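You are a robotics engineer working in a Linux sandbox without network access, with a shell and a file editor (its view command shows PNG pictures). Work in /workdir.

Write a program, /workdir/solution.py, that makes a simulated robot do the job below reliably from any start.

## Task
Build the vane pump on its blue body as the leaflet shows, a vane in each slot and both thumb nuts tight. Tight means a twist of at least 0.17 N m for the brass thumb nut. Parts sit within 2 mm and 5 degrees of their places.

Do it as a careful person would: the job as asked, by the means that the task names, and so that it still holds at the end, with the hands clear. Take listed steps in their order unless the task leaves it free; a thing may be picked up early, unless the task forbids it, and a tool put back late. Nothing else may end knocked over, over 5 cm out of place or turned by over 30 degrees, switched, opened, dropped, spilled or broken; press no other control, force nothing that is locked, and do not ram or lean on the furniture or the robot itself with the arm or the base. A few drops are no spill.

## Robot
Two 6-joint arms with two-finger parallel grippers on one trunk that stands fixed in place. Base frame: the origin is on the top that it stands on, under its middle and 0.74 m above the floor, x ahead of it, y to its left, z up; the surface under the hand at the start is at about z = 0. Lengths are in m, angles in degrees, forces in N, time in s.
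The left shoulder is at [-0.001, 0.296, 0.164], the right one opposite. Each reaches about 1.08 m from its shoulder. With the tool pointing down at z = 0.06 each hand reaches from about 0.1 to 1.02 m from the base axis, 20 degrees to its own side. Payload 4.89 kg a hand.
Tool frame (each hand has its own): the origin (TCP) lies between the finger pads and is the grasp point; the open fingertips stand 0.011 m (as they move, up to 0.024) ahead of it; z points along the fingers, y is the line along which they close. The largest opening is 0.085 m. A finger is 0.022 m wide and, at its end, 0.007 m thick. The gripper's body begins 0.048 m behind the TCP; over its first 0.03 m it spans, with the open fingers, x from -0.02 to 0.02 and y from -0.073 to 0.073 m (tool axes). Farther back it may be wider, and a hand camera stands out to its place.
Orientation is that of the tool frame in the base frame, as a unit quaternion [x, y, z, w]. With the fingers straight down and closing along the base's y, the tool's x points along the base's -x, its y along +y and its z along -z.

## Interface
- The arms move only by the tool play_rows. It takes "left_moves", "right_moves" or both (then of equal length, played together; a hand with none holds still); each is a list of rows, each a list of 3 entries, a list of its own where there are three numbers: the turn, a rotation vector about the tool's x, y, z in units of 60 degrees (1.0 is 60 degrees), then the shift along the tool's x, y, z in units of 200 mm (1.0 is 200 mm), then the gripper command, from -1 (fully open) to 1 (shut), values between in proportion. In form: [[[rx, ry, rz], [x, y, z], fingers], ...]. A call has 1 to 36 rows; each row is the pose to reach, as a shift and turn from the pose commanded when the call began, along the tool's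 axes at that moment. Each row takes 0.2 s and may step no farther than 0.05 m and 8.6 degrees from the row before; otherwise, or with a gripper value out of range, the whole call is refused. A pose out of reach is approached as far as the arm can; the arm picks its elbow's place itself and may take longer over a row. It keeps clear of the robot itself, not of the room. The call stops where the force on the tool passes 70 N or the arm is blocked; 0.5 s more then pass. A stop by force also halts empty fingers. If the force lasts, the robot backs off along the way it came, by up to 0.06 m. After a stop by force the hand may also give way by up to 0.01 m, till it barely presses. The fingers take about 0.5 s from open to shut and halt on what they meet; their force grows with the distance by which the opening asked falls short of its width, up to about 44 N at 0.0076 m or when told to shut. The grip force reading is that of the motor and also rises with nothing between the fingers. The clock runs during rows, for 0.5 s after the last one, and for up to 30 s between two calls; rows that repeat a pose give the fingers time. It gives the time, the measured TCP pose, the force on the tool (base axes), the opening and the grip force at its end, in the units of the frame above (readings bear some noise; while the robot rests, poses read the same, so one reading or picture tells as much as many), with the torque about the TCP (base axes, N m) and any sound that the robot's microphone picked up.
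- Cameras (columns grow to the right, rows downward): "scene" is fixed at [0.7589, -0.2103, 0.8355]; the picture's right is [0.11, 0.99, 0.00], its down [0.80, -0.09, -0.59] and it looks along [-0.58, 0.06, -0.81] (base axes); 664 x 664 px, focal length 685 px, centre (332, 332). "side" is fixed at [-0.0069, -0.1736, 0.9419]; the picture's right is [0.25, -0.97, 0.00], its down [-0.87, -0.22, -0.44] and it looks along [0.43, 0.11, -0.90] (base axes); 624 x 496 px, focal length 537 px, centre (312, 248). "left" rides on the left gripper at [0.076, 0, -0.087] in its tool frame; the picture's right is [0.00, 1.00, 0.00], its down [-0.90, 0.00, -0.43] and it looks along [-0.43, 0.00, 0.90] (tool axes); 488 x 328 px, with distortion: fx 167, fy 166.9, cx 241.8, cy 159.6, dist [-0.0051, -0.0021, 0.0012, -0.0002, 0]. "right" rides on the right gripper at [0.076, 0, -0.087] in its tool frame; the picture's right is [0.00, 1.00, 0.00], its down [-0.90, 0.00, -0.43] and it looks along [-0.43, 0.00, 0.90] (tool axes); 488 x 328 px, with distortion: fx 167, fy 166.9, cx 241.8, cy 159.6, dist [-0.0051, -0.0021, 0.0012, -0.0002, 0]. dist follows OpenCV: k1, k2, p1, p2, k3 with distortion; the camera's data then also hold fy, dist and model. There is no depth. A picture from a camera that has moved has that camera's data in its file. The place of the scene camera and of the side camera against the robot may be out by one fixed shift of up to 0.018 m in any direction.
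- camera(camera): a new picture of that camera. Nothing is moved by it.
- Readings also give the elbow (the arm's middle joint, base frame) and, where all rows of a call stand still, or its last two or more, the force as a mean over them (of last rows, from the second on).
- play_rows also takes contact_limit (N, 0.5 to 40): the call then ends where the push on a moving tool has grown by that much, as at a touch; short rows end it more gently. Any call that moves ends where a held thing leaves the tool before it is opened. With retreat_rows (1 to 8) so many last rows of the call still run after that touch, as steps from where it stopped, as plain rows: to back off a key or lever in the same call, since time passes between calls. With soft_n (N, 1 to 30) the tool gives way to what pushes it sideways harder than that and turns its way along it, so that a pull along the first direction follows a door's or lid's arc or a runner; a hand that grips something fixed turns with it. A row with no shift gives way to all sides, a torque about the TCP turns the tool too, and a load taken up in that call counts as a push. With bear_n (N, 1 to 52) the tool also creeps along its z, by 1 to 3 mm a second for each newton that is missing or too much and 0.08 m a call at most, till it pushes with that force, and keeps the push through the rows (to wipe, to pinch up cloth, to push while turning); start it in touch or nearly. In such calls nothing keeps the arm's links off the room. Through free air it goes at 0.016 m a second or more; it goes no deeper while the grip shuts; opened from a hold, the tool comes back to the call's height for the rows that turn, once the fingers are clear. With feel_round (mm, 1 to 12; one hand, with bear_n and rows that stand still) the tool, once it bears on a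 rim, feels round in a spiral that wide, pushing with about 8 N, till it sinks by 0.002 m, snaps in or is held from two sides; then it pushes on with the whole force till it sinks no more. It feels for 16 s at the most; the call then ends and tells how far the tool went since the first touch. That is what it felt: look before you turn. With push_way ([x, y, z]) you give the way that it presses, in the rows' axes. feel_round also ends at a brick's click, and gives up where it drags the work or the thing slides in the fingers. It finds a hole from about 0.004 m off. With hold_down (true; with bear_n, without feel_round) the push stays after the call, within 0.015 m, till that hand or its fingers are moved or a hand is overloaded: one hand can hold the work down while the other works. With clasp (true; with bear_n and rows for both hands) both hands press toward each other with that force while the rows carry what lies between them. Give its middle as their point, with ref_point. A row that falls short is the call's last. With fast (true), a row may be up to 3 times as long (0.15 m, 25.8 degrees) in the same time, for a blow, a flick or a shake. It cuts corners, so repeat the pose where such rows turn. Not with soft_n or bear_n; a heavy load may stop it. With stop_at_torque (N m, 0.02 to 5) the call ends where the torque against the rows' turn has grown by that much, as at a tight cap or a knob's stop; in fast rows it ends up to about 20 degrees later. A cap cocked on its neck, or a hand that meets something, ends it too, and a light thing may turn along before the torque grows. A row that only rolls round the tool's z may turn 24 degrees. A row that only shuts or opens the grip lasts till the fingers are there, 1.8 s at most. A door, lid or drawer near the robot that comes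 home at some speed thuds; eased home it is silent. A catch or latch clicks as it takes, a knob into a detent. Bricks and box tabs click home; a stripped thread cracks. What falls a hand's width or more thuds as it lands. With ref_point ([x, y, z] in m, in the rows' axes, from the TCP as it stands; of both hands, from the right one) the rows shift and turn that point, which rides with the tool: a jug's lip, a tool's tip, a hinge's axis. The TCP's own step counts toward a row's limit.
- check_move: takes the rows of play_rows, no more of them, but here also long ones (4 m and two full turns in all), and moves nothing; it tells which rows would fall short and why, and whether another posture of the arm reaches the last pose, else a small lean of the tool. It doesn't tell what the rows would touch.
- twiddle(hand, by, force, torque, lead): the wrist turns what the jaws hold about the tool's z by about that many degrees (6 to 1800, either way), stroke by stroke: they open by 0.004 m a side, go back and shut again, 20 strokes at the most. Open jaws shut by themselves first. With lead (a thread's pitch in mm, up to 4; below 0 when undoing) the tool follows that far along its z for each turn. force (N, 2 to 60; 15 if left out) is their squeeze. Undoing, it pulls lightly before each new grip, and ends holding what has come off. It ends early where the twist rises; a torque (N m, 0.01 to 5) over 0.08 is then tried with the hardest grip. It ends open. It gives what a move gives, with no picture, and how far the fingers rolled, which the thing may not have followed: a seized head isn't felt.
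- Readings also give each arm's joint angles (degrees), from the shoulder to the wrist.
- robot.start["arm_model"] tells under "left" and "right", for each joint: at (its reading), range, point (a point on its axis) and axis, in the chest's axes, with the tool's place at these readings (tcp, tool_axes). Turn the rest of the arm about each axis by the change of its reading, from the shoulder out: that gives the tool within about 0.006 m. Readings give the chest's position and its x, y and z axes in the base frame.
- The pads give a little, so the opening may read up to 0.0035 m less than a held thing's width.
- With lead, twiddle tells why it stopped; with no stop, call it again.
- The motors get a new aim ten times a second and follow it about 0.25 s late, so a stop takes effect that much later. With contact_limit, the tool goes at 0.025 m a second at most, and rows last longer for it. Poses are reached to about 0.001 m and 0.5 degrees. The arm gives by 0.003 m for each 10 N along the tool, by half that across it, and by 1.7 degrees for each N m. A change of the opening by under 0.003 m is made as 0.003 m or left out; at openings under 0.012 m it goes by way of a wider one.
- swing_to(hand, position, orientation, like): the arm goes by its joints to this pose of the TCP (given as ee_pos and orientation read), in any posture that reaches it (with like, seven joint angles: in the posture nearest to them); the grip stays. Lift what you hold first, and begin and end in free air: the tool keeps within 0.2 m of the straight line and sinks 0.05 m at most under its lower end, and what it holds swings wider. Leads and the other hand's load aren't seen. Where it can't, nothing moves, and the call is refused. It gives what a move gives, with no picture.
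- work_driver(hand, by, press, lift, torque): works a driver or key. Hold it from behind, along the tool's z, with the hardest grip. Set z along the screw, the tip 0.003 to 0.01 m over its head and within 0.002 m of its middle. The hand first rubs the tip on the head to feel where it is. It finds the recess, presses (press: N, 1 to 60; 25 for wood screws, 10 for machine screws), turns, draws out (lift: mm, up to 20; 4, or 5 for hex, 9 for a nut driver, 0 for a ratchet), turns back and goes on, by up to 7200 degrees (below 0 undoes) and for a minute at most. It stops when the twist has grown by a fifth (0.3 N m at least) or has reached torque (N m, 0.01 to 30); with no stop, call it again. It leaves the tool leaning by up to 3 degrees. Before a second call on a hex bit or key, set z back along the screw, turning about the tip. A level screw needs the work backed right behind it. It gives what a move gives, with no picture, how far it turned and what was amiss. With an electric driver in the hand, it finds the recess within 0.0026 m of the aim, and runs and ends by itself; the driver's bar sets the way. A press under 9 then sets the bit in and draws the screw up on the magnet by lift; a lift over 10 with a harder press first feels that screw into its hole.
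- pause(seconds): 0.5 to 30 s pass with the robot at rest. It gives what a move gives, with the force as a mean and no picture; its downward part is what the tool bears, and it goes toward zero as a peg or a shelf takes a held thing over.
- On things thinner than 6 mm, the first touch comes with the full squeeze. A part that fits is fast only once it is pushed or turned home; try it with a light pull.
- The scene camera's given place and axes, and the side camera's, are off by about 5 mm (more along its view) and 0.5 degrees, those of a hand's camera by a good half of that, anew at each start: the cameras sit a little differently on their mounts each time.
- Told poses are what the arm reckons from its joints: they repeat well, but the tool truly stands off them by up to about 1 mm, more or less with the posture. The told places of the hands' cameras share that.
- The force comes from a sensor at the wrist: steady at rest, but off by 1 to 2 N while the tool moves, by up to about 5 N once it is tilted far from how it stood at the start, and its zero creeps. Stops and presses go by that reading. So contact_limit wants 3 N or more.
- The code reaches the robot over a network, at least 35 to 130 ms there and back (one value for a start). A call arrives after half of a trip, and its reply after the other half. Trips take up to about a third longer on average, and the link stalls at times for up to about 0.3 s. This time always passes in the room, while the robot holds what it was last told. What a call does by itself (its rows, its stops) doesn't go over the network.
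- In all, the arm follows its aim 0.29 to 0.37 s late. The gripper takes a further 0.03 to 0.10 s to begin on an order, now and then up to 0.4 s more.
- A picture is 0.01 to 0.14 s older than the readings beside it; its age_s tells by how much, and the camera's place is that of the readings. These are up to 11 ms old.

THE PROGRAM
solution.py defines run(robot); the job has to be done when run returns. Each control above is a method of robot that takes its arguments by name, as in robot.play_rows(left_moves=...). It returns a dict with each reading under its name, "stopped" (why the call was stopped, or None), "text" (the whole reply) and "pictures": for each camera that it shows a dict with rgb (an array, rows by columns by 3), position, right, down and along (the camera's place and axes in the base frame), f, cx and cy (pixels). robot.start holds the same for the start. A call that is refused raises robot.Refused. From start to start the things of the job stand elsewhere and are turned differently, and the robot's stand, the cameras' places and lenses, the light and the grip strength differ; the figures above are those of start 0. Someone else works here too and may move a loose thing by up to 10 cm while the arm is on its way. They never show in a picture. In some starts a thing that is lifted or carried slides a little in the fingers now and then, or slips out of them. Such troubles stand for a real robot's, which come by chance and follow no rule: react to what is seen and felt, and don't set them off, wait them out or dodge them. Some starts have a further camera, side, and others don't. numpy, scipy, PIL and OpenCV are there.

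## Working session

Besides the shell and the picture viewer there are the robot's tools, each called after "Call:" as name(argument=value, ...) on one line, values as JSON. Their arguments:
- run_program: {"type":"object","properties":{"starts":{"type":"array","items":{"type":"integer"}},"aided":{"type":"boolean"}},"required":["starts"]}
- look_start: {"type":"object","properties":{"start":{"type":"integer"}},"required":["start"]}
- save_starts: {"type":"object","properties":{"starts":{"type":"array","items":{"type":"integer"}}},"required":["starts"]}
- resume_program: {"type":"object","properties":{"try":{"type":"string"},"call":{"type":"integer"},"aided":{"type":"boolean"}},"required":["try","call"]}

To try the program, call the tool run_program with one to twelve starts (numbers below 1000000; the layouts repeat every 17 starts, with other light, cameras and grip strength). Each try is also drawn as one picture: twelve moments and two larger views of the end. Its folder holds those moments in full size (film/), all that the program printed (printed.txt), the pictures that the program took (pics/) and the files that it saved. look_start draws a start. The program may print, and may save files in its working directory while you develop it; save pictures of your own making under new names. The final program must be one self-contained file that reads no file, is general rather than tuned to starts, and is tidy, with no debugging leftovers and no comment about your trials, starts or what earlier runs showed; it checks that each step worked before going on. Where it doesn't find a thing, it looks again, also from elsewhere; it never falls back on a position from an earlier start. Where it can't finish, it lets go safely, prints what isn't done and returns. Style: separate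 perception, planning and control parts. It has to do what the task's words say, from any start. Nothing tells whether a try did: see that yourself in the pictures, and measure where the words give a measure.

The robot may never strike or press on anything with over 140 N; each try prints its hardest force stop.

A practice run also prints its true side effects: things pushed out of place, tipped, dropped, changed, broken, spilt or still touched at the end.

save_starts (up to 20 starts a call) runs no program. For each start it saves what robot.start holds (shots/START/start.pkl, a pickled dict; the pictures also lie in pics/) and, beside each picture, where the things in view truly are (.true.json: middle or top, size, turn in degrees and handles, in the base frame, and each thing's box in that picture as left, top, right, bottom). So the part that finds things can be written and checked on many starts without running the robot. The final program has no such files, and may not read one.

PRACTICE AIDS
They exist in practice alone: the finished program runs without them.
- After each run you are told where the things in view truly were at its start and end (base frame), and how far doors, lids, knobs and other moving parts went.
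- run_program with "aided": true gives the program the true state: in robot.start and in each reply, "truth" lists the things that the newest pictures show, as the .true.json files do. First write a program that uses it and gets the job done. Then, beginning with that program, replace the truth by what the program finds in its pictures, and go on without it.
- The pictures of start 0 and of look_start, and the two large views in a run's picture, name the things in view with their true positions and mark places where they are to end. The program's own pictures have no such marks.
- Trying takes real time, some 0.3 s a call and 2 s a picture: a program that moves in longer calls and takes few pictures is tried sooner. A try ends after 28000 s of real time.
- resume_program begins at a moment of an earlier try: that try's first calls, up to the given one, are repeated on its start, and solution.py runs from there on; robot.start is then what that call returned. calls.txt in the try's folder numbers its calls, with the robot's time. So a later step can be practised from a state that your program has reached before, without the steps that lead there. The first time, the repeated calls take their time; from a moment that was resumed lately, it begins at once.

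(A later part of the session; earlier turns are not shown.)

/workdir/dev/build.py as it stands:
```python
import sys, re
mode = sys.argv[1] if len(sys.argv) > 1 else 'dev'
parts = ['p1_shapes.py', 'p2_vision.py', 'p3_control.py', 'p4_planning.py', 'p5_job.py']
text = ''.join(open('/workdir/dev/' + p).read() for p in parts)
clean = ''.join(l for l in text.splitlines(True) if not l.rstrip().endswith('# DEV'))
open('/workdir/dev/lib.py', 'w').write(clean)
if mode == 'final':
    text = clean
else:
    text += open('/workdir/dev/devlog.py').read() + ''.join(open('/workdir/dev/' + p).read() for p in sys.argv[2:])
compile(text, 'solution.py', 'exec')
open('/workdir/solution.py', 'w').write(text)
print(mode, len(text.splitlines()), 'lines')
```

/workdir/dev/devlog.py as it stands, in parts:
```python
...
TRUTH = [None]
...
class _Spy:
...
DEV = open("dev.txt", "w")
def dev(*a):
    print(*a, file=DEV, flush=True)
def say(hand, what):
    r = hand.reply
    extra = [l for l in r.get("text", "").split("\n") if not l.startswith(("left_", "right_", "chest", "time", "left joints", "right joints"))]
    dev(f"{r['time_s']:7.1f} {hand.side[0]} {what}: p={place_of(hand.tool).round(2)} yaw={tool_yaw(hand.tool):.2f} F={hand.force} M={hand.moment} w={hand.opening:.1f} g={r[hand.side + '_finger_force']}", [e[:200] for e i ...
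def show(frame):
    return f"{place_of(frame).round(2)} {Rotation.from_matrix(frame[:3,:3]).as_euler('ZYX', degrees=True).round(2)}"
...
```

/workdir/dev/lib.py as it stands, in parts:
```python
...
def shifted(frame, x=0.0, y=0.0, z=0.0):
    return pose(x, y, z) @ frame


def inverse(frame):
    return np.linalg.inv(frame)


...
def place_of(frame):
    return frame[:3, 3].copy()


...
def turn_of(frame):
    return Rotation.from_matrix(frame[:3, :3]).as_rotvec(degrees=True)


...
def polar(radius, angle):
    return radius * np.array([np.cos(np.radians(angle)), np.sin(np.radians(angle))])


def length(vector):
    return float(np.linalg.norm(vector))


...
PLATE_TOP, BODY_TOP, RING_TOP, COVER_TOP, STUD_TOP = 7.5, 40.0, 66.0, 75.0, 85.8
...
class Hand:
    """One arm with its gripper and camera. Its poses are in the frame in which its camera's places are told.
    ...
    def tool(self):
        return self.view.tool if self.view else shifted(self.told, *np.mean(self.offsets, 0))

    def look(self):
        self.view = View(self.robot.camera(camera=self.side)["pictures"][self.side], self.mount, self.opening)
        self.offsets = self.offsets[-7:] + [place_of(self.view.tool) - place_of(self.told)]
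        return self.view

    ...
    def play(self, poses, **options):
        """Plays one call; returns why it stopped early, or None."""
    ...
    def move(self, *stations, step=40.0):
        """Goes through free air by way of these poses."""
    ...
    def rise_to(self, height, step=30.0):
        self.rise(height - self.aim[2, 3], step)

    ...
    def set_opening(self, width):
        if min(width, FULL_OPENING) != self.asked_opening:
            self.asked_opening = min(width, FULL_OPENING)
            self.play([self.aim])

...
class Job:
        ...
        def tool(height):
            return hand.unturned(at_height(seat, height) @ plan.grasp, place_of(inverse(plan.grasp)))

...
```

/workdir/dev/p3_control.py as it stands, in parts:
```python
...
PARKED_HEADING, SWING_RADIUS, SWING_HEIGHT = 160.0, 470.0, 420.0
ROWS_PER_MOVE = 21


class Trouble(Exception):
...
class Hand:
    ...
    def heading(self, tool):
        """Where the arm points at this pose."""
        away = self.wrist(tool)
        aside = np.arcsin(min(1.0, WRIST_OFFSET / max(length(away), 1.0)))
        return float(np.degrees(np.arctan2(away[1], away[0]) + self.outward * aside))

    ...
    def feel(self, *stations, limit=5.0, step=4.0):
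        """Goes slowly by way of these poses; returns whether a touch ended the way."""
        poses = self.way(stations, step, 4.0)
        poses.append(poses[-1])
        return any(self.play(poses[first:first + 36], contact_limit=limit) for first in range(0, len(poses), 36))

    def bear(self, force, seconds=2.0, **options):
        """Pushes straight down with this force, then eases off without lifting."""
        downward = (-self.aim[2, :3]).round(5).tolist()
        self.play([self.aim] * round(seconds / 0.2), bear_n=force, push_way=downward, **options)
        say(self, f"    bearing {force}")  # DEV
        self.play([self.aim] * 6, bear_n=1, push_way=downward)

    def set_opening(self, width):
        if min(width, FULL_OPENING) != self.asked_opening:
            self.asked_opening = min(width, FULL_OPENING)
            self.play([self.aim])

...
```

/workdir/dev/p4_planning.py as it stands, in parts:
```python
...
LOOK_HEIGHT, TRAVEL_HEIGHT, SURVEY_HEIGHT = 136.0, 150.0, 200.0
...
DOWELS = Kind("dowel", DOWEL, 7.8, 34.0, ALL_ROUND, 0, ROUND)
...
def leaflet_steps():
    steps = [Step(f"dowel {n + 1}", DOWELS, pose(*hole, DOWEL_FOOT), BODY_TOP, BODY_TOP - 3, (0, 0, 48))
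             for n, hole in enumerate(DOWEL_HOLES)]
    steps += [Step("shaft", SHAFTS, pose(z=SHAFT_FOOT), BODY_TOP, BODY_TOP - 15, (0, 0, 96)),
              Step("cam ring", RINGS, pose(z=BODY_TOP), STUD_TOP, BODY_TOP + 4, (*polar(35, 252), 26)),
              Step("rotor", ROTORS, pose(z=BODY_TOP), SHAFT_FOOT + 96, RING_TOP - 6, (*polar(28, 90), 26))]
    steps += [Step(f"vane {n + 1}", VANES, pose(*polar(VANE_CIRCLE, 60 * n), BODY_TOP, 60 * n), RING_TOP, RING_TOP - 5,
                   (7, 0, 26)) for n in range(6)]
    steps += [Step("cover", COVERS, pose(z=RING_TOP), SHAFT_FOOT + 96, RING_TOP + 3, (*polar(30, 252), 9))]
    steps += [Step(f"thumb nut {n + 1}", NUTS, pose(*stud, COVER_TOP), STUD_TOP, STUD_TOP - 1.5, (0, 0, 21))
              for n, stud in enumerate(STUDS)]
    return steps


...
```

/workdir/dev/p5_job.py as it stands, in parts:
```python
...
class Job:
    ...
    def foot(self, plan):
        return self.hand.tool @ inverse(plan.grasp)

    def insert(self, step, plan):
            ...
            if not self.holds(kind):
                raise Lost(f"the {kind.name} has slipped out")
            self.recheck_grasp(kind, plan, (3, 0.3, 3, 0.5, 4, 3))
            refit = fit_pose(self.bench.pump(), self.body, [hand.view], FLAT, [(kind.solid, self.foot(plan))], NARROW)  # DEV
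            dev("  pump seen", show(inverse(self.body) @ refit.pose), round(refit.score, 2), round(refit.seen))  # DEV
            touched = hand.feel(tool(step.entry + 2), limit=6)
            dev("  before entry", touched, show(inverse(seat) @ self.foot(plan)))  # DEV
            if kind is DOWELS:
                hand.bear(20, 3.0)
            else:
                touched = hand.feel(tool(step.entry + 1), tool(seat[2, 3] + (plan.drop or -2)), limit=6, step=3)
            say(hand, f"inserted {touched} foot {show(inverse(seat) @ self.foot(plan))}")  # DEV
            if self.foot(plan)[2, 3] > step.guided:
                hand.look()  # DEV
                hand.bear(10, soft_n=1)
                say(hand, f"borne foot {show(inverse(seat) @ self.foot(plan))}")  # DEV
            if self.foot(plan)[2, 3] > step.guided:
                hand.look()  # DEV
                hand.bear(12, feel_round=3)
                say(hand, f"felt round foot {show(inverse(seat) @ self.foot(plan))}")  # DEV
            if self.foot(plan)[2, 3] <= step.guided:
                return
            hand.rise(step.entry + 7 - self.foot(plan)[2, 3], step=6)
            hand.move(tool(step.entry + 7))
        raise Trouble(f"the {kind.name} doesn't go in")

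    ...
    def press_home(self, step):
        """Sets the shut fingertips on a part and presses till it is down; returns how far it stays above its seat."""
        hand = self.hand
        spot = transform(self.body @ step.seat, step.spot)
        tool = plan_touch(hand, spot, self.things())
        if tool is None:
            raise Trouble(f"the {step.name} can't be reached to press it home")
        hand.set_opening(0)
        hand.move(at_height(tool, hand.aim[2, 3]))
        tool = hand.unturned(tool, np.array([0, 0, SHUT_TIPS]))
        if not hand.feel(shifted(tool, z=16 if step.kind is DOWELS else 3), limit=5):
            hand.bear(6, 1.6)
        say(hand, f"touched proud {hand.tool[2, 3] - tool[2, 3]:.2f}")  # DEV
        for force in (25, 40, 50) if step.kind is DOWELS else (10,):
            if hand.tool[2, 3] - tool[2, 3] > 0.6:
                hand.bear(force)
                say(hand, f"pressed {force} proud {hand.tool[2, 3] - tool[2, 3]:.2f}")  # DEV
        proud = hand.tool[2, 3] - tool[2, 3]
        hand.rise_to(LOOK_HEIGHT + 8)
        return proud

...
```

```bash
cd /workdir/dev; cat > e6.py <<'E'


def dowel_truth(hand):
    hand.look()
    ts = [t for t in TRUTH[0] or [] if t["name"] == "pump dowel"]
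    t = min(ts, key=lambda t: length(np.array(t["centre"][:2]) * 1000 - place_of(hand.tool)[:2]))
    return (np.array(t["centre"]) * 1000).round(1), t["tilt"]

def run(robot):
    robot = _Spy(robot)
    R = Hand(robot, "right")
    R.asked_opening = 0
    start = R.tool.copy()
    cmd = R.aim.copy()
    dev(show(start), dowel_truth(R))
    for k in range(22):
        err = (place_of(R.tool) - place_of(start))[:2]
        new = shifted(cmd, *(-0.7 * err), -1.5)
        R.aim = cmd
        R.play([new, new])
        cmd = new
        say(R, f"{k} cmd {(place_of(cmd) - place_of(start)).round(2)} got {(place_of(R.tool) - place_of(start)).round(2)} turn {turn_of(R.tool @ inverse(start)).round(2)} T {dowel_truth(R) if k % 2 else ''}")
        if R.tool[2, 3] < start[2, 3] - 19: break
E
python build.py dev e6.py
```

```text
dev 1400 lines
```

Call:
resume_program(try="024_start1", call=102, aided=true)

```text
start 1: the program ran to its end; ended at 195 s after 30 calls; force stops 0; side effects: vp dowel0 is still touched; picture: runs/025_start1/film.png
truly, at the start (base frame, m): pump dowel middle [0.357, -0.162, 0.029], turned 174.0 degrees; pump dowel middle [0.348, -0.257, 0.029], turned 174.0 degrees; hex drive shaft middle [0.353, -0.209, 0.053], turned -96.0 degrees; slotted rotor middle [0.181, 0.24, 0.013], turned 112.0 degrees; carbon vane middle [0.272, -0.153, 0.018], turned -96.0 degrees; carbon vane middle [0.267, -0.2, 0.018], turned -96.0 degrees; carbon vane middle [0.262, -0.248, 0.018], turned -96.0 degrees; carbon vane middle [0.31, -0.157, 0.018], turned -96.0 degrees; carbon vane middle [0.305, -0.204, 0.018], turned -96.0 degrees; carbon vane middle [0.3, -0.252, 0.018], turned -96.0 degrees; black cam ring middle [0.28, 0.082,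 0.013], turned -87.0 degrees; pump cover middle [0.413, 0.153, 0.013], turned -105.0 degrees; brass thumb nut middle [0.243, -0.322, 0.011], turned -144.0 degrees; brass thumb nut middle [0.464, -0.133, 0.011], turned 158.0 degrees; vane pump leaflet middle [0.607, -0.061, 0.133], turned -88.0 degrees; bright steel gear middle [0.35, -0.44, 0.006], turned -91.0 degrees
truly, at the end (base frame, m): pump dowel middle [0.333, -0.029, 0.058], turned 151.0 degrees; pump dowel middle [0.348, -0.257, 0.029], turned 174.0 degrees; hex drive shaft middle [0.353, -0.209, 0.053], turned -96.0 degrees; slotted rotor middle [0.181, 0.24, 0.013], turned 112.0 degrees; carbon vane middle [0.272, -0.153, 0.018], turned -96.0 degrees; carbon vane middle [0.267, -0.2, 0.018], turned -96.0 degrees; carbon vane middle [0.262, -0.248, 0.018], turned -96.0 degrees; carbon vane middle [0.31, -0.157, 0.018], turned -96.0 degrees; carbon vane middle [0.305, -0.204, 0.018], turned -96.0 degrees; carbon vane middle [0.3, -0.252, 0.018], turned -96.0 degrees; black cam ring middle [0.28, 0.082, 0.013], turned -87.0 degrees; pump cover middle [0.413, 0.153, 0.013], turned -105.0 degrees; brass thumb nut middle [0.243, -0.322, 0.011], turned -144.0 degrees; brass thumb nut middle [0.464, -0.133, 0.011], turned 158.0 degrees; vane holder middle [0.313, -0.205, 0.007], turned -96.0 degrees; vane pump leaflet middle [0.607, -0.061, 0.133], turned -88.0 degrees
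```

```bash
cd /workdir/runs; cut -c1-260 025_start1/dev.txt | sed 's/: p=.*F=/ F=/; s/array//'
```

```text
[332.31 -30.74 101.25] [-149.9    -0.04 -180.  ] (([333., -30.,  67.]), 0)
  173.8 r 0 cmd [ 0.07 -0.   -1.5 ] got [ 0.05 -0.1  -2.15] turn [ 0.02 -0.03  0.03] T  F=[-0.2 -0.1 -0.1] M=[ 0.03 -0.02  0.  ] w=8.0 g=29.7 
  174.9 r 1 cmd [ 0.04  0.07 -3.  ] got [-0.05 -0.1  -3.15] turn [ 0.02 -0.03  0.03] T (([333., -29.,  63.]), 0) F=[-0.6 -0.5  0.3] M=[ 0.07 -0.08  0.01] w=8.0 g=29.7 
  176.1 r 2 cmd [ 0.13  0.   -4.5 ] got [ 0.02 -0.23 -4.24] turn [ 0.02 -0.03  0.03] T  F=[-0.2  0.   0.4] M=[-0.01 -0.01  0.  ] w=8.0 g=30.2 
  177.2 r 3 cmd [ 0.11  0.17 -6.  ] got [ 0.12 -0.13 -4.44] turn [ 0.02 -0.03  0.03] T (([333., -29.,  62.]), 0) F=[-1.  -0.7  5.4] M=[-0.03  0.04  0.  ] w=8.0 g=29.7 
  178.6 r 4 cmd [ 0.13  0.06 -7.5 ] got [ 0.08  0.04 -4.49] turn [-0.01  0.08  0.03] T  F=[-1.6 -1.2  8.3] M=[-0.08  0.07  0.  ] w=8.0 g=30.7 
  179.7 r 5 cmd [ 0.08  0.04 -9.  ] got [ 0.38  0.24 -4.49] turn [ 0.02 -0.03  0.03] T (([333., -29.,  62.]), 1) F=[-2.  -1.6 13.1] M=[-0.05  0.09  0.  ] w=8.0 g=29.3 
  180.9 r 6 cmd [ -0.13  -0.29 -10.5 ] got [ 0.27  0.18 -4.64] turn [ 0.05 -0.14  0.03] T  F=[-1.2 -1.  15. ] M=[0.   0.06 0.01] w=8.0 g=30.1 
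  182.0 r 7 cmd [ -0.32  -0.41 -12.  ] got [ 0.07  0.38 -7.84] turn [ 0.08 -0.25  0.03] T (([333., -29.,  59.]), 1) F=[-0.3 -0.7 11.1] M=[0.08 0.04 0.01] w=8.0 g=29.8 
  183.2 r 8 cmd [ -0.39  -0.57 -13.5 ] got [ 0.17  0.36 -8.27] turn [ 0.08 -0.25  0.03] T  F=[-0.7 -0.5 14.1] M=[ 0.01  0.07 -0.01] w=8.0 g=29.7 
  184.3 r 9 cmd [ -0.52  -0.82 -15.  ] got [ 0.27  0.46 -8.27] turn [ 0.08 -0.25  0.03] T (([333., -29.,  59.]), 1) F=[-1.3 -0.8 17.7] M=[-0.05  0.09  0.  ] w=8.0 g=30.1 
  185.6 r 10 cmd [ -0.74  -1.1  -16.5 ] got [ 0.48  0.15 -8.53] turn [ 0.33 -0.3   0.03] T  F=[-0.4 -0.3 19.4] M=[0.04 0.07 0.01] w=8.0 g=29.5 
  186.7 r 11 cmd [ -1.07  -1.2  -18.  ] got [  0.48   0.45 -10.43] turn [ 0.33 -0.3   0.03] T (([333., -29.,  59.]), 1) F=[-0.3 -0.3 19.7] M=[0.06 0.06 0.01] w=8.0 g=29.7 
  187.9 r 12 cmd [ -1.41  -1.45 -19.5 ] got [ -0.02  -0.06 -11.21] turn [ 0.47 -0.38  0.03] T  F=[ 0.3  1.4 18.9] M=[0.   0.01 0.01] w=8.0 g=30.3 
  189.0 r 13 cmd [ -1.4  -1.4 -21. ] got [  0.08  -0.06 -13.11] turn [ 0.33 -0.3   0.03] T (([333., -29.,  59.]), 1) F=[-0.6  0.5 19.5] M=[0.01 0.01 0.03] w=8.0 g=30.1 
  190.2 r 14 cmd [ -1.56  -1.42 -22.5 ] got [  0.09  -0.14 -14.59] turn [ 0.33 -0.3   0.03] T  F=[-0.7  0.3 19.5] M=[ 0.03 -0.01  0.02] w=8.0 g=29.8 
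  191.3 r 15 cmd [ -1.62  -1.33 -24.  ] got [  0.19   0.16 -15.69] turn [ 0.33 -0.3   0.03] T (([333., -29.,  59.]), 1) F=[-0.6  0.5 19.9] M=[-0.02  0.02  0.  ] w=8.0 g=28.9 
  192.5 r 16 cmd [ -1.78  -1.48 -25.5 ] got [ -0.51  -0.21 -17.41] turn [ 0.47 -0.38  0.03] T  F=[ 0.   1.3 19.9] M=[0.04 0.05 0.  ] w=8.0 g=29.9 
  193.6 r 17 cmd [ -1.42  -1.33 -27.  ] got [ -0.51  -0.41 -18.81] turn [ 0.33 -0.3   0.03] T (([333., -30.,  58.]), 1) F=[-0.7  0.6 20.8] M=[0.   0.01 0.02] w=8.0 g=29.8 
  194.8 r 18 cmd [ -1.18  -1.17 -28.5 ] got [  0.11   0.21 -20.59] turn [ 0.33 -0.3   0.03] T  F=[-0.3  0.7 20. ] M=[ 0.02 -0.01  0.  ] w=8.0 g=29.8 
```

```bash
cd /workdir/dev; tail -3 ../runs/025_start1/calls.txt; cat > e6.py <<'E'


def dowel_truth(hand):
    hand.look()
    ts = [t for t in TRUTH[0] or [] if t["name"] == "pump dowel"]
    t = min(ts, key=lambda t: length(np.array(t["centre"][:2]) * 1000 - place_of(hand.tool)[:2]))
    return (np.array(t["centre"]) * 1000).round(1), t["tilt"]

def run(robot):
    robot = _Spy(robot)
    R = Hand(robot, "right")
    R.asked_opening = 0
    R.play([R.aim] * 8, bear_n=1)
    R.look(); R.aim = R.tool.copy()
    R.set_opening(24)
    R.rise_to(125)
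    dev("free", dowel_truth(R))
    R.set_opening(0)
    R.move(shifted(R.aim, 332.3 - R.tool[0, 3], -30.7 - R.tool[1, 3], 110 - R.tool[2, 3]))
    R.look()
    start = R.tool.copy()
    cmd = R.aim.copy()
    dev(show(start), dowel_truth(R))
    for k in range(22):
        err = (place_of(R.tool) - place_of(start))[:2]
        new = shifted(cmd, *(-0.7 * err), -1.5)
        R.aim = cmd
        R.play([new, new])
        cmd = new
        say(R, f"{k} cmd {(place_of(cmd) - place_of(start)).round(2)} got {(place_of(R.tool) - place_of(start)).round(2)} turn {turn_of(R.tool @ inverse(start)).round(2)} T {dowel_truth(R) if k % 2 else ''}")
        if R.force[2] > 55: break
E
python build.py dev e6.py
```

```text
130 193.6 s play_rows
131 193.7 s camera
132 194.8 s play_rows
dev 1408 lines
```

Call:
resume_program(try="025_start1", call=132, aided=true)

```text
start 1: the program ran to its end; ended at 228 s after 43 calls; force stops 0; side effects: vp dowel0 is still touched; picture: runs/026_start1/film.png
truly, at the start (base frame, m): pump dowel middle [0.357, -0.162, 0.029], turned 174.0 degrees; pump dowel middle [0.348, -0.257, 0.029], turned 174.0 degrees; hex drive shaft middle [0.353, -0.209, 0.053], turned -96.0 degrees; slotted rotor middle [0.181, 0.24, 0.013], turned 112.0 degrees; carbon vane middle [0.272, -0.153, 0.018], turned -96.0 degrees; carbon vane middle [0.267, -0.2, 0.018], turned -96.0 degrees; carbon vane middle [0.262, -0.248, 0.018], turned -96.0 degrees; carbon vane middle [0.31, -0.157, 0.018], turned -96.0 degrees; carbon vane middle [0.305, -0.204, 0.018], turned -96.0 degrees; carbon vane middle [0.3, -0.252, 0.018], turned -96.0 degrees; black cam ring middle [0.28, 0.082, 0.013], turned -87.0 degrees; pump cover middle [0.413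, 0.153, 0.013], turned -105.0 degrees; brass thumb nut middle [0.243, -0.322, 0.011], turned -144.0 degrees; brass thumb nut middle [0.464, -0.133, 0.011], turned 158.0 degrees; vane pump leaflet middle [0.607, -0.061, 0.133], turned -88.0 degrees; bright steel gear middle [0.35, -0.44, 0.006], turned -91.0 degrees
truly, at the end (base frame, m): pump dowel middle [0.333, -0.029, 0.05], turned 151.0 degrees; pump dowel middle [0.348, -0.257, 0.029], turned 174.0 degrees; hex drive shaft middle [0.353, -0.209, 0.053], turned -96.0 degrees; slotted rotor middle [0.181, 0.24, 0.013], turned 112.0 degrees; carbon vane middle [0.272, -0.153, 0.018], turned -96.0 degrees; carbon vane middle [0.267, -0.2, 0.018], turned -96.0 degrees; carbon vane middle [0.262, -0.248, 0.018], turned -96.0 degrees; carbon vane middle [0.31, -0.157, 0.018], turned -96.0 degrees; carbon vane middle [0.305, -0.204, 0.018], turned -96.0 degrees; carbon vane middle [0.3, -0.252, 0.018], turned -96.0 degrees; black cam ring middle [0.28, 0.082, 0.013], turned -87.0 degrees; pump cover middle [0.413, 0.153, 0.013], turned -105.0 degrees; brass thumb nut middle [0.243, -0.322, 0.011], turned -144.0 degrees; brass thumb nut middle [0.464, -0.133, 0.011], turned 158.0 degrees; vane holder middle [0.313, -0.205, 0.007], turned -96.0 degrees; vane pump leaflet middle [0.607, -0.061, 0.133], turned -88.0 degrees
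```

```bash
cd /workdir/runs; cut -c1-260 026_start1/dev.txt | sed 's/: p=.*F=/ F=/; s/array//'
```

```text
free (([333., -29.,  58.]), 0)
[332.59 -30.34 109.86] [-149.9     0.05  179.97] (([333., -29.,  58.]), 0)
  203.7 r 0 cmd [-0.03 -0.38 -1.87] got [-0.11 -0.11 -1.12] turn [-0.05  0.02  0.03] T  F=[-0.6  0.1  0.8] M=[-0.03 -0.1   0.  ] w=0.0 g=23.8 
  204.8 r 1 cmd [ 0.05 -0.31 -3.37] got [-0.31 -0.41 -3.22] turn [-0.05  0.02  0.03] T (([333., -29.,  58.]), 0) F=[-0.6  0.4  0.9] M=[-0.08 -0.08  0.  ] w=0.0 g=23.8 
  206.0 r 2 cmd [-0.05  0.   -4.87] got [ 0.06 -0.32 -4.14] turn [-0.05  0.02  0.03] T  F=[0.  0.  0.9] M=[0.   0.02 0.02] w=0.0 g=24.0 
  207.1 r 3 cmd [-0.1   0.23 -6.37] got [ 0.16 -0.22 -4.24] turn [-0.02 -0.09  0.03] T (([333., -29.,  58.]), 0) F=[-1.1 -0.6  5.6] M=[-0.05  0.01  0.02] w=0.0 g=20.2 
  208.4 r 4 cmd [-0.11  0.4  -7.87] got [-0.26  0.58 -4.15] turn [-0.13 -0.12  0.03] T  F=[-0.3 -1.2  7.9] M=[-0.09 -0.06  0.01] w=0.0 g=20.2 
  209.4 r 5 cmd [ 0.07 -0.01 -9.37] got [ 0.14  0.78 -4.25] turn [ 0.15 -0.28  0.03] T (([333., -29.,  58.]), 2) F=[-0.5  0.2 12.8] M=[-0.06 -0.02  0.02] w=0.0 g=20.1 
  210.7 r 6 cmd [ -0.13  -0.44 -10.87] got [ 0.56  0.56 -4.37] turn [ 0.15 -0.28  0.03] T  F=[-0.9 -0.5 15.1] M=[-0.04 -0.03  0.01] w=0.0 g=20.3 
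  211.8 r 7 cmd [ -0.52  -0.83 -12.37] got [ 0.46  0.16 -4.47] turn [ 0.15 -0.28  0.03] T (([333., -29.,  58.]), 2) F=[-0.2  0.3 17.2] M=[-0.05 -0.07  0.02] w=0.0 g=19.8 
  213.0 r 8 cmd [ -0.84  -1.11 -13.87] got [ 0.74  0.01 -4.67] turn [ 0.18 -0.39  0.03] T  F=[-0.1 -0.1 22.5] M=[-0.07 -0.05  0.02] w=0.0 g=20.3 
  214.1 r 9 cmd [ -1.36  -1.11 -15.37] got [-0.16  0.01 -5.77] turn [ 0.18 -0.39  0.03] T (([333., -29.,  57.]), 1) F=[ 0.4 -0.3 21.5] M=[-0.04 -0.01  0.  ] w=0.0 g=20.5 
  215.3 r 10 cmd [ -1.35  -0.87 -16.87] got [-0.26  0.29 -6.94] turn [ 0.21 -0.5   0.03] T  F=[ 0.4 -0.5 22. ] M=[-0.04 -0.06  0.01] w=0.0 g=20.0 
  216.4 r 11 cmd [ -1.17  -1.07 -18.37] got [ 0.44  0.09 -7.94] turn [ 0.21 -0.5   0.03] T (([333., -29.,  55.]), 2) F=[ 0.5 -0.3 25.7] M=[-0.02  0.04  0.01] w=0.0 g=20.1 
  217.6 r 12 cmd [ -1.65  -1.05 -19.87] got [ 0.07  0.28 -9.19] turn [ 0.21 -0.5   0.03] T  F=[ 0.1 -0.6 25.3] M=[-0.08 -0.05  0.  ] w=0.0 g=20.0 
  218.7 r 13 cmd [ -1.7   -1.25 -21.37] got [ -0.03   0.08 -10.69] turn [ 0.18 -0.39  0.03] T (([333., -29.,  52.]), 1) F=[ 0.4 -0.3 25.6] M=[-0.04  0.03 -0.01] w=0.0 g=19.9 
  219.9 r 14 cmd [ -1.79  -1.28 -22.87] got [ -0.67  -0.15 -11.92] turn [ 0.21 -0.5   0.03] T  F=[ 0.6 -0.2 25.6] M=[-0.02  0.01  0.01] w=0.0 g=20.1 
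  221.0 r 15 cmd [ -1.31  -1.17 -24.37] got [ -0.27  -0.05 -12.72] turn [ 0.29 -0.36  0.03] T (([333., -29.,  50.]), 1) F=[-0.9 -0.3 27.5] M=[-0.09  0.    0.  ] w=0.0 g=19.8 
  222.2 r 16 cmd [ -1.05  -1.18 -25.87] got [ -0.13  -0.07 -12.75] turn [ 0.29 -0.36  0.03] T  F=[-3.  -1.1 33.2] M=[-0.14  0.08 -0.01] w=0.0 g=19.1 
  223.3 r 17 cmd [ -0.95  -1.13 -27.37] got [ -0.13  -0.07 -12.75] turn [ 0.29 -0.36  0.03] T (([333., -29.,  50.]), 1) F=[-4.  -2.1 36.2] M=[-0.1   0.03  0.  ] w=0.0 g=19.6 
  224.5 r 18 cmd [ -0.78  -1.12 -28.87] got [ -0.08  -0.17 -12.74] turn [ 0.29 -0.36  0.03] T  F=[-4.7 -3.3 41.3] M=[-0.09  0.1   0.  ] w=0.0 g=20.3 
  225.6 r 19 cmd [ -0.72  -1.01 -30.37] got [ -0.08  -0.17 -12.74] turn [ 0.29 -0.36  0.03] T (([333., -29.,  50.]), 1) F=[-5.8 -3.6 43.7] M=[-0.12  0.05 -0.03] w=0.0 g=20.3 
  226.8 r 20 cmd [ -0.57  -1.01 -31.87] got [ -0.08  -0.15 -12.84] turn [ 0.29 -0.36  0.03] T  F=[-6.8 -4.4 48.6] M=[-0.16  0.08 -0.01] w=0.0 g=19.7 
  227.9 r 21 cmd [ -0.52  -0.91 -33.37] got [ -0.08  -0.15 -12.84] turn [ 0.32 -0.47  0.03] T (([333., -29.,  50.]), 1) F=[-7.7 -4.8 51.6] M=[-0.19  0.05 -0.01] w=0.0 g=19.7 
```

```bash
cd /workdir/dev; python - <<'E'
import re
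s=open('p3_control.py').read()
old=s[s.index("    def bear(self"):s.index("    def set_opening")]
new='''    def push(self, target, force):
        """Goes straight down to the target, or till the push reaches this force, and then eases off.

        A loaded arm creeps outward, so each step steers against that. Returns how far the hand stayed above the target.
        """
        origin, rest, trim = self.aim, self.force, np.zeros(2)
        outward = polar(SAG_PER_NEWTON, self.heading(origin))
        for count in range(1, 40):
            load, miss = self.force - rest, place_of(self.tool) - place_of(target)
            if miss[2] < PUSH_STEP / 3 or load[2] >= force:
                break
            trim -= 0.5 * (miss[:2] - GIVE_PER_NEWTON * load[:2])
            sent = shifted(origin, *(trim - outward * max(load[2], 0)), -PUSH_STEP * count)
            if self.play([sent] * 2):
                break
            self.aim = sent
            say(self, f"      push {count} miss {(place_of(self.tool) - place_of(target)).round(2)}")  # DEV
        left = self.tool[2, 3] - target[2, 3]
        self.play([shifted(origin, *(trim / 2), self.tool[2, 3] - origin[2, 3])] * 3)
        return left

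    def bear(self, force, seconds=2.0, **options):
        """Lets the arm push down by itself with this force, then eases off without lifting."""
        downward = (-self.aim[2, :3]).round(5).tolist()
        self.play([self.aim] * round(seconds / 0.2), bear_n=force, push_way=downward, **options)
        say(self, f"    bearing {force}")  # DEV
        self.play([self.aim] * 6, bear_n=1, push_way=downward)

'''
s=s.replace(old,new)
s=s.replace("ROWS_PER_MOVE = 21\n","ROWS_PER_MOVE = 21\nPUSH_STEP, SAG_PER_NEWTON, GIVE_PER_NEWTON = 1.5, 0.06, 0.15\n")
open('p3_control.py','w').write(s)

s=open('p4_planning.py').read()
s=s.replace("BODY_TOP, BODY_TOP - 3, (0, 0, 48))","BODY_TOP, BODY_TOP - 1.4, (0, 0, 48))")
open('p4_planning.py','w').write(s)

s=open('p5_job.py').read()
s=s.replace('''                hand.bear(20, 3.0)
''','''                hand.push(tool(step.entry - 4), 5)
''')
s=s.replace('''            if self.foot(plan)[2, 3] <= step.guided:
                return
''','''            if self.foot(plan)[2, 3] <= step.guided:
                if kind is DOWELS:
                    hand.push(tool(seat[2, 3] + 3), 28)
                return
''')
old=s[s.index("        if not hand.feel(shifted(tool, z=16"):s.index("        hand.rise_to(LOOK_HEIGHT + 8)\n        return proud")]
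new='''        hand.feel(shifted(tool, z=15 if step.kind is DOWELS else 4), limit=5)
        proud = hand.push(shifted(tool, z=-4), 50 if step.kind is DOWELS else 8) - 4
        say(hand, f"pressed, proud {proud:.2f}")  # DEV
'''
s=s.replace(old,new)
open('p5_job.py','w').write(s)
E
python build.py
```

```text
dev 1396 lines
```

Call:
run_program(starts=[1,2], aided=true)

```text
start 1: the program crashed; ended at 1230 s after 638 calls; force stops 0; side effects: none; picture: runs/027_start1/film.png
truly, at the start (base frame, m): pump dowel middle [0.357, -0.162, 0.029], turned 174.0 degrees; pump dowel middle [0.348, -0.257, 0.029], turned 174.0 degrees; hex drive shaft middle [0.353, -0.209, 0.053], turned -96.0 degrees; slotted rotor middle [0.181, 0.24, 0.013], turned 112.0 degrees; carbon vane middle [0.272, -0.153, 0.018], turned -96.0 degrees; carbon vane middle [0.267, -0.2, 0.018], turned -96.0 degrees; carbon vane middle [0.262, -0.248, 0.018], turned -96.0 degrees; carbon vane middle [0.31, -0.157, 0.018], turned -96.0 degrees; carbon vane middle [0.305, -0.204, 0.018], turned -96.0 degrees; carbon vane middle [0.3, -0.252, 0.018], turned -96.0 degrees; black cam ring middle [0.28, 0.082, 0.013], turned -87.0 degrees; pump cover middle [0.413, 0.153, 0.013], turned -105.0 degrees; brass thumb nut middle [0.243, -0.322, 0.011], turned -144.0 degrees; brass thumb nut middle [0.464, -0.133, 0.011], turned 158.0 degrees; vane pump leaflet middle [0.607, -0.061, 0.133], turned -88.0 degrees; bright steel gear middle [0.35, -0.44, 0.006], turned -91.0 degrees
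truly, at the end (base frame, m): pump dowel middle [0.333, -0.029, 0.05], turned 145.0 degrees; pump dowel middle [0.253, -0.071, 0.05], turned 150.0 degrees; hex drive shaft middle [0.29, -0.045, 0.056], turned -90.0 degrees; slotted rotor middle [0.29, -0.045, 0.053], turned 90.0 degrees; carbon vane middle [0.29, -0.025, 0.053], turned -90.0 degrees; carbon vane middle [0.272, -0.035, 0.053], turned 151.0 degrees; carbon vane middle [0.272, -0.055, 0.053], turned -150.0 degrees; carbon vane middle [0.29, -0.068, 0.053], turned -90.0 degrees; carbon vane middle [0.307, -0.055, 0.053], turned 150.0 degrees; carbon vane middle [0.307, -0.035, 0.053], turned -151.0 degrees; black cam ring middle [0.293, -0.045, 0.053], turned -90.0 degrees; pump cover middle [0.293, -0.045, 0.079], turned -90.0 degrees; brass thumb nut middle [0.306, -0.088, 0.086], turned -151.0 degrees; brass thumb nut middle [0.274, -0.002, 0.086], turned 90.0 degrees; vane holder middle [0.313, -0.205, 0.007], turned -96.0 degrees; vane pump leaflet middle [0.607, -0.061, 0.133], turned -88.0 degrees
Traceback (most recent call last):
  File "solution.py", line 1340, in run
    save_log()  # DEV
    ~~~~~~~~^^
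  File "solution.py", line 1388, in save_log
    pickle.dump(LOG, open("log.pkl", "wb"))
    ~~~~~~~~~~~^^^^^^^^^^^^^^^^^^^^^^^^^^^^
_pickle.PicklingError: Can't pickle <class '<run_path>.Step'>: import of module '<run_path>' failed

start 2: the program crashed; ended at 1015 s after 600 calls; force stops 0; side effects: none; picture: runs/027_start2/film.png
truly, at the start (base frame, m): pump dowel middle [0.259, 0.056, 0.029], turned 176.0 degrees; pump dowel middle [0.253, -0.039, 0.029], turned 176.0 degrees; hex drive shaft middle [0.256, 0.008, 0.053], turned -94.0 degrees; slotted rotor middle [0.243, 0.382, 0.013], turned -116.0 degrees; carbon vane middle [0.173, 0.062, 0.018], turned -94.0 degrees; carbon vane middle [0.17, 0.014, 0.018], turned -94.0 degrees; carbon vane middle [0.167, -0.034, 0.018], turned -94.0 degrees; carbon vane middle [0.211, 0.06, 0.018], turned -94.0 degrees; carbon vane middle [0.208, 0.012, 0.018], turned -94.0 degrees; carbon vane middle [0.205, -0.036, 0.018], turned -94.0 degrees; black cam ring middle [0.057, 0.161, 0.013], turned 45.0 degrees; pump cover middle [0.395, 0.309, 0.013], turned -149.0 degrees; brass thumb nut middle [0.383, 0.195, 0.011], turned -46.0 degrees; brass thumb nut middle [0.434, -0.053, 0.011], turned -8.0 degrees; vane holder middle [0.216, 0.011, 0.007], turned -94.0 degrees; vane pump leaflet middle [0.61, 0.197, 0.133], turned -84.0 degrees
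truly, at the end (base frame, m): pump dowel middle [0.333, 0.171, 0.05], turned 180.0 degrees; pump dowel middle [0.253, 0.129, 0.05], turned 180.0 degrees; hex drive shaft middle [0.29, 0.155, 0.056], turned -91.0 degrees; slotted rotor middle [0.29, 0.155, 0.053], turned -150.0 degrees; carbon vane middle [0.29, 0.175, 0.053], turned -90.0 degrees; carbon vane middle [0.272, 0.165, 0.053], turned 150.0 degrees; carbon vane middle [0.273, 0.145, 0.053], turned -150.0 degrees; carbon vane middle [0.29, 0.133, 0.053], turned -90.0 degrees; carbon vane middle [0.307, 0.145, 0.053], turned 150.0 degrees; carbon vane middle [0.308, 0.165, 0.053], turned -150.0 degrees; black cam ring middle [0.293, 0.155, 0.053], turned -90.0 degrees; pump cover middle [0.293, 0.155, 0.079], turned -90.0 degrees; brass thumb nut middle [0.306, 0.112, 0.086], turned 18.0 degrees; brass thumb nut middle [0.434, -0.053, 0.011], turned -8.0 degrees; vane pump leaflet middle [0.61, 0.197, 0.133], turned -84.0 degrees; vane holder middle [0.216, 0.011, 0.007], turned -94.0 degrees
Stopped: the thumb nut wasn't found. Not done: thumb nut 2.
Traceback (most recent call last):
  File "solution.py", line 1340, in run
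    save_log()  # DEV
    ~~~~~~~~^^
  File "solution.py", line 1388, in save_log
    pickle.dump(LOG, open("log.pkl", "wb"))
    ~~~~~~~~~~~^^^^^^^^^^^^^^^^^^^^^^^^^^^^
_pickle.PicklingError: Can't pickle <class '<run_path>.Step'>: import of module '<run_path>' failed
```

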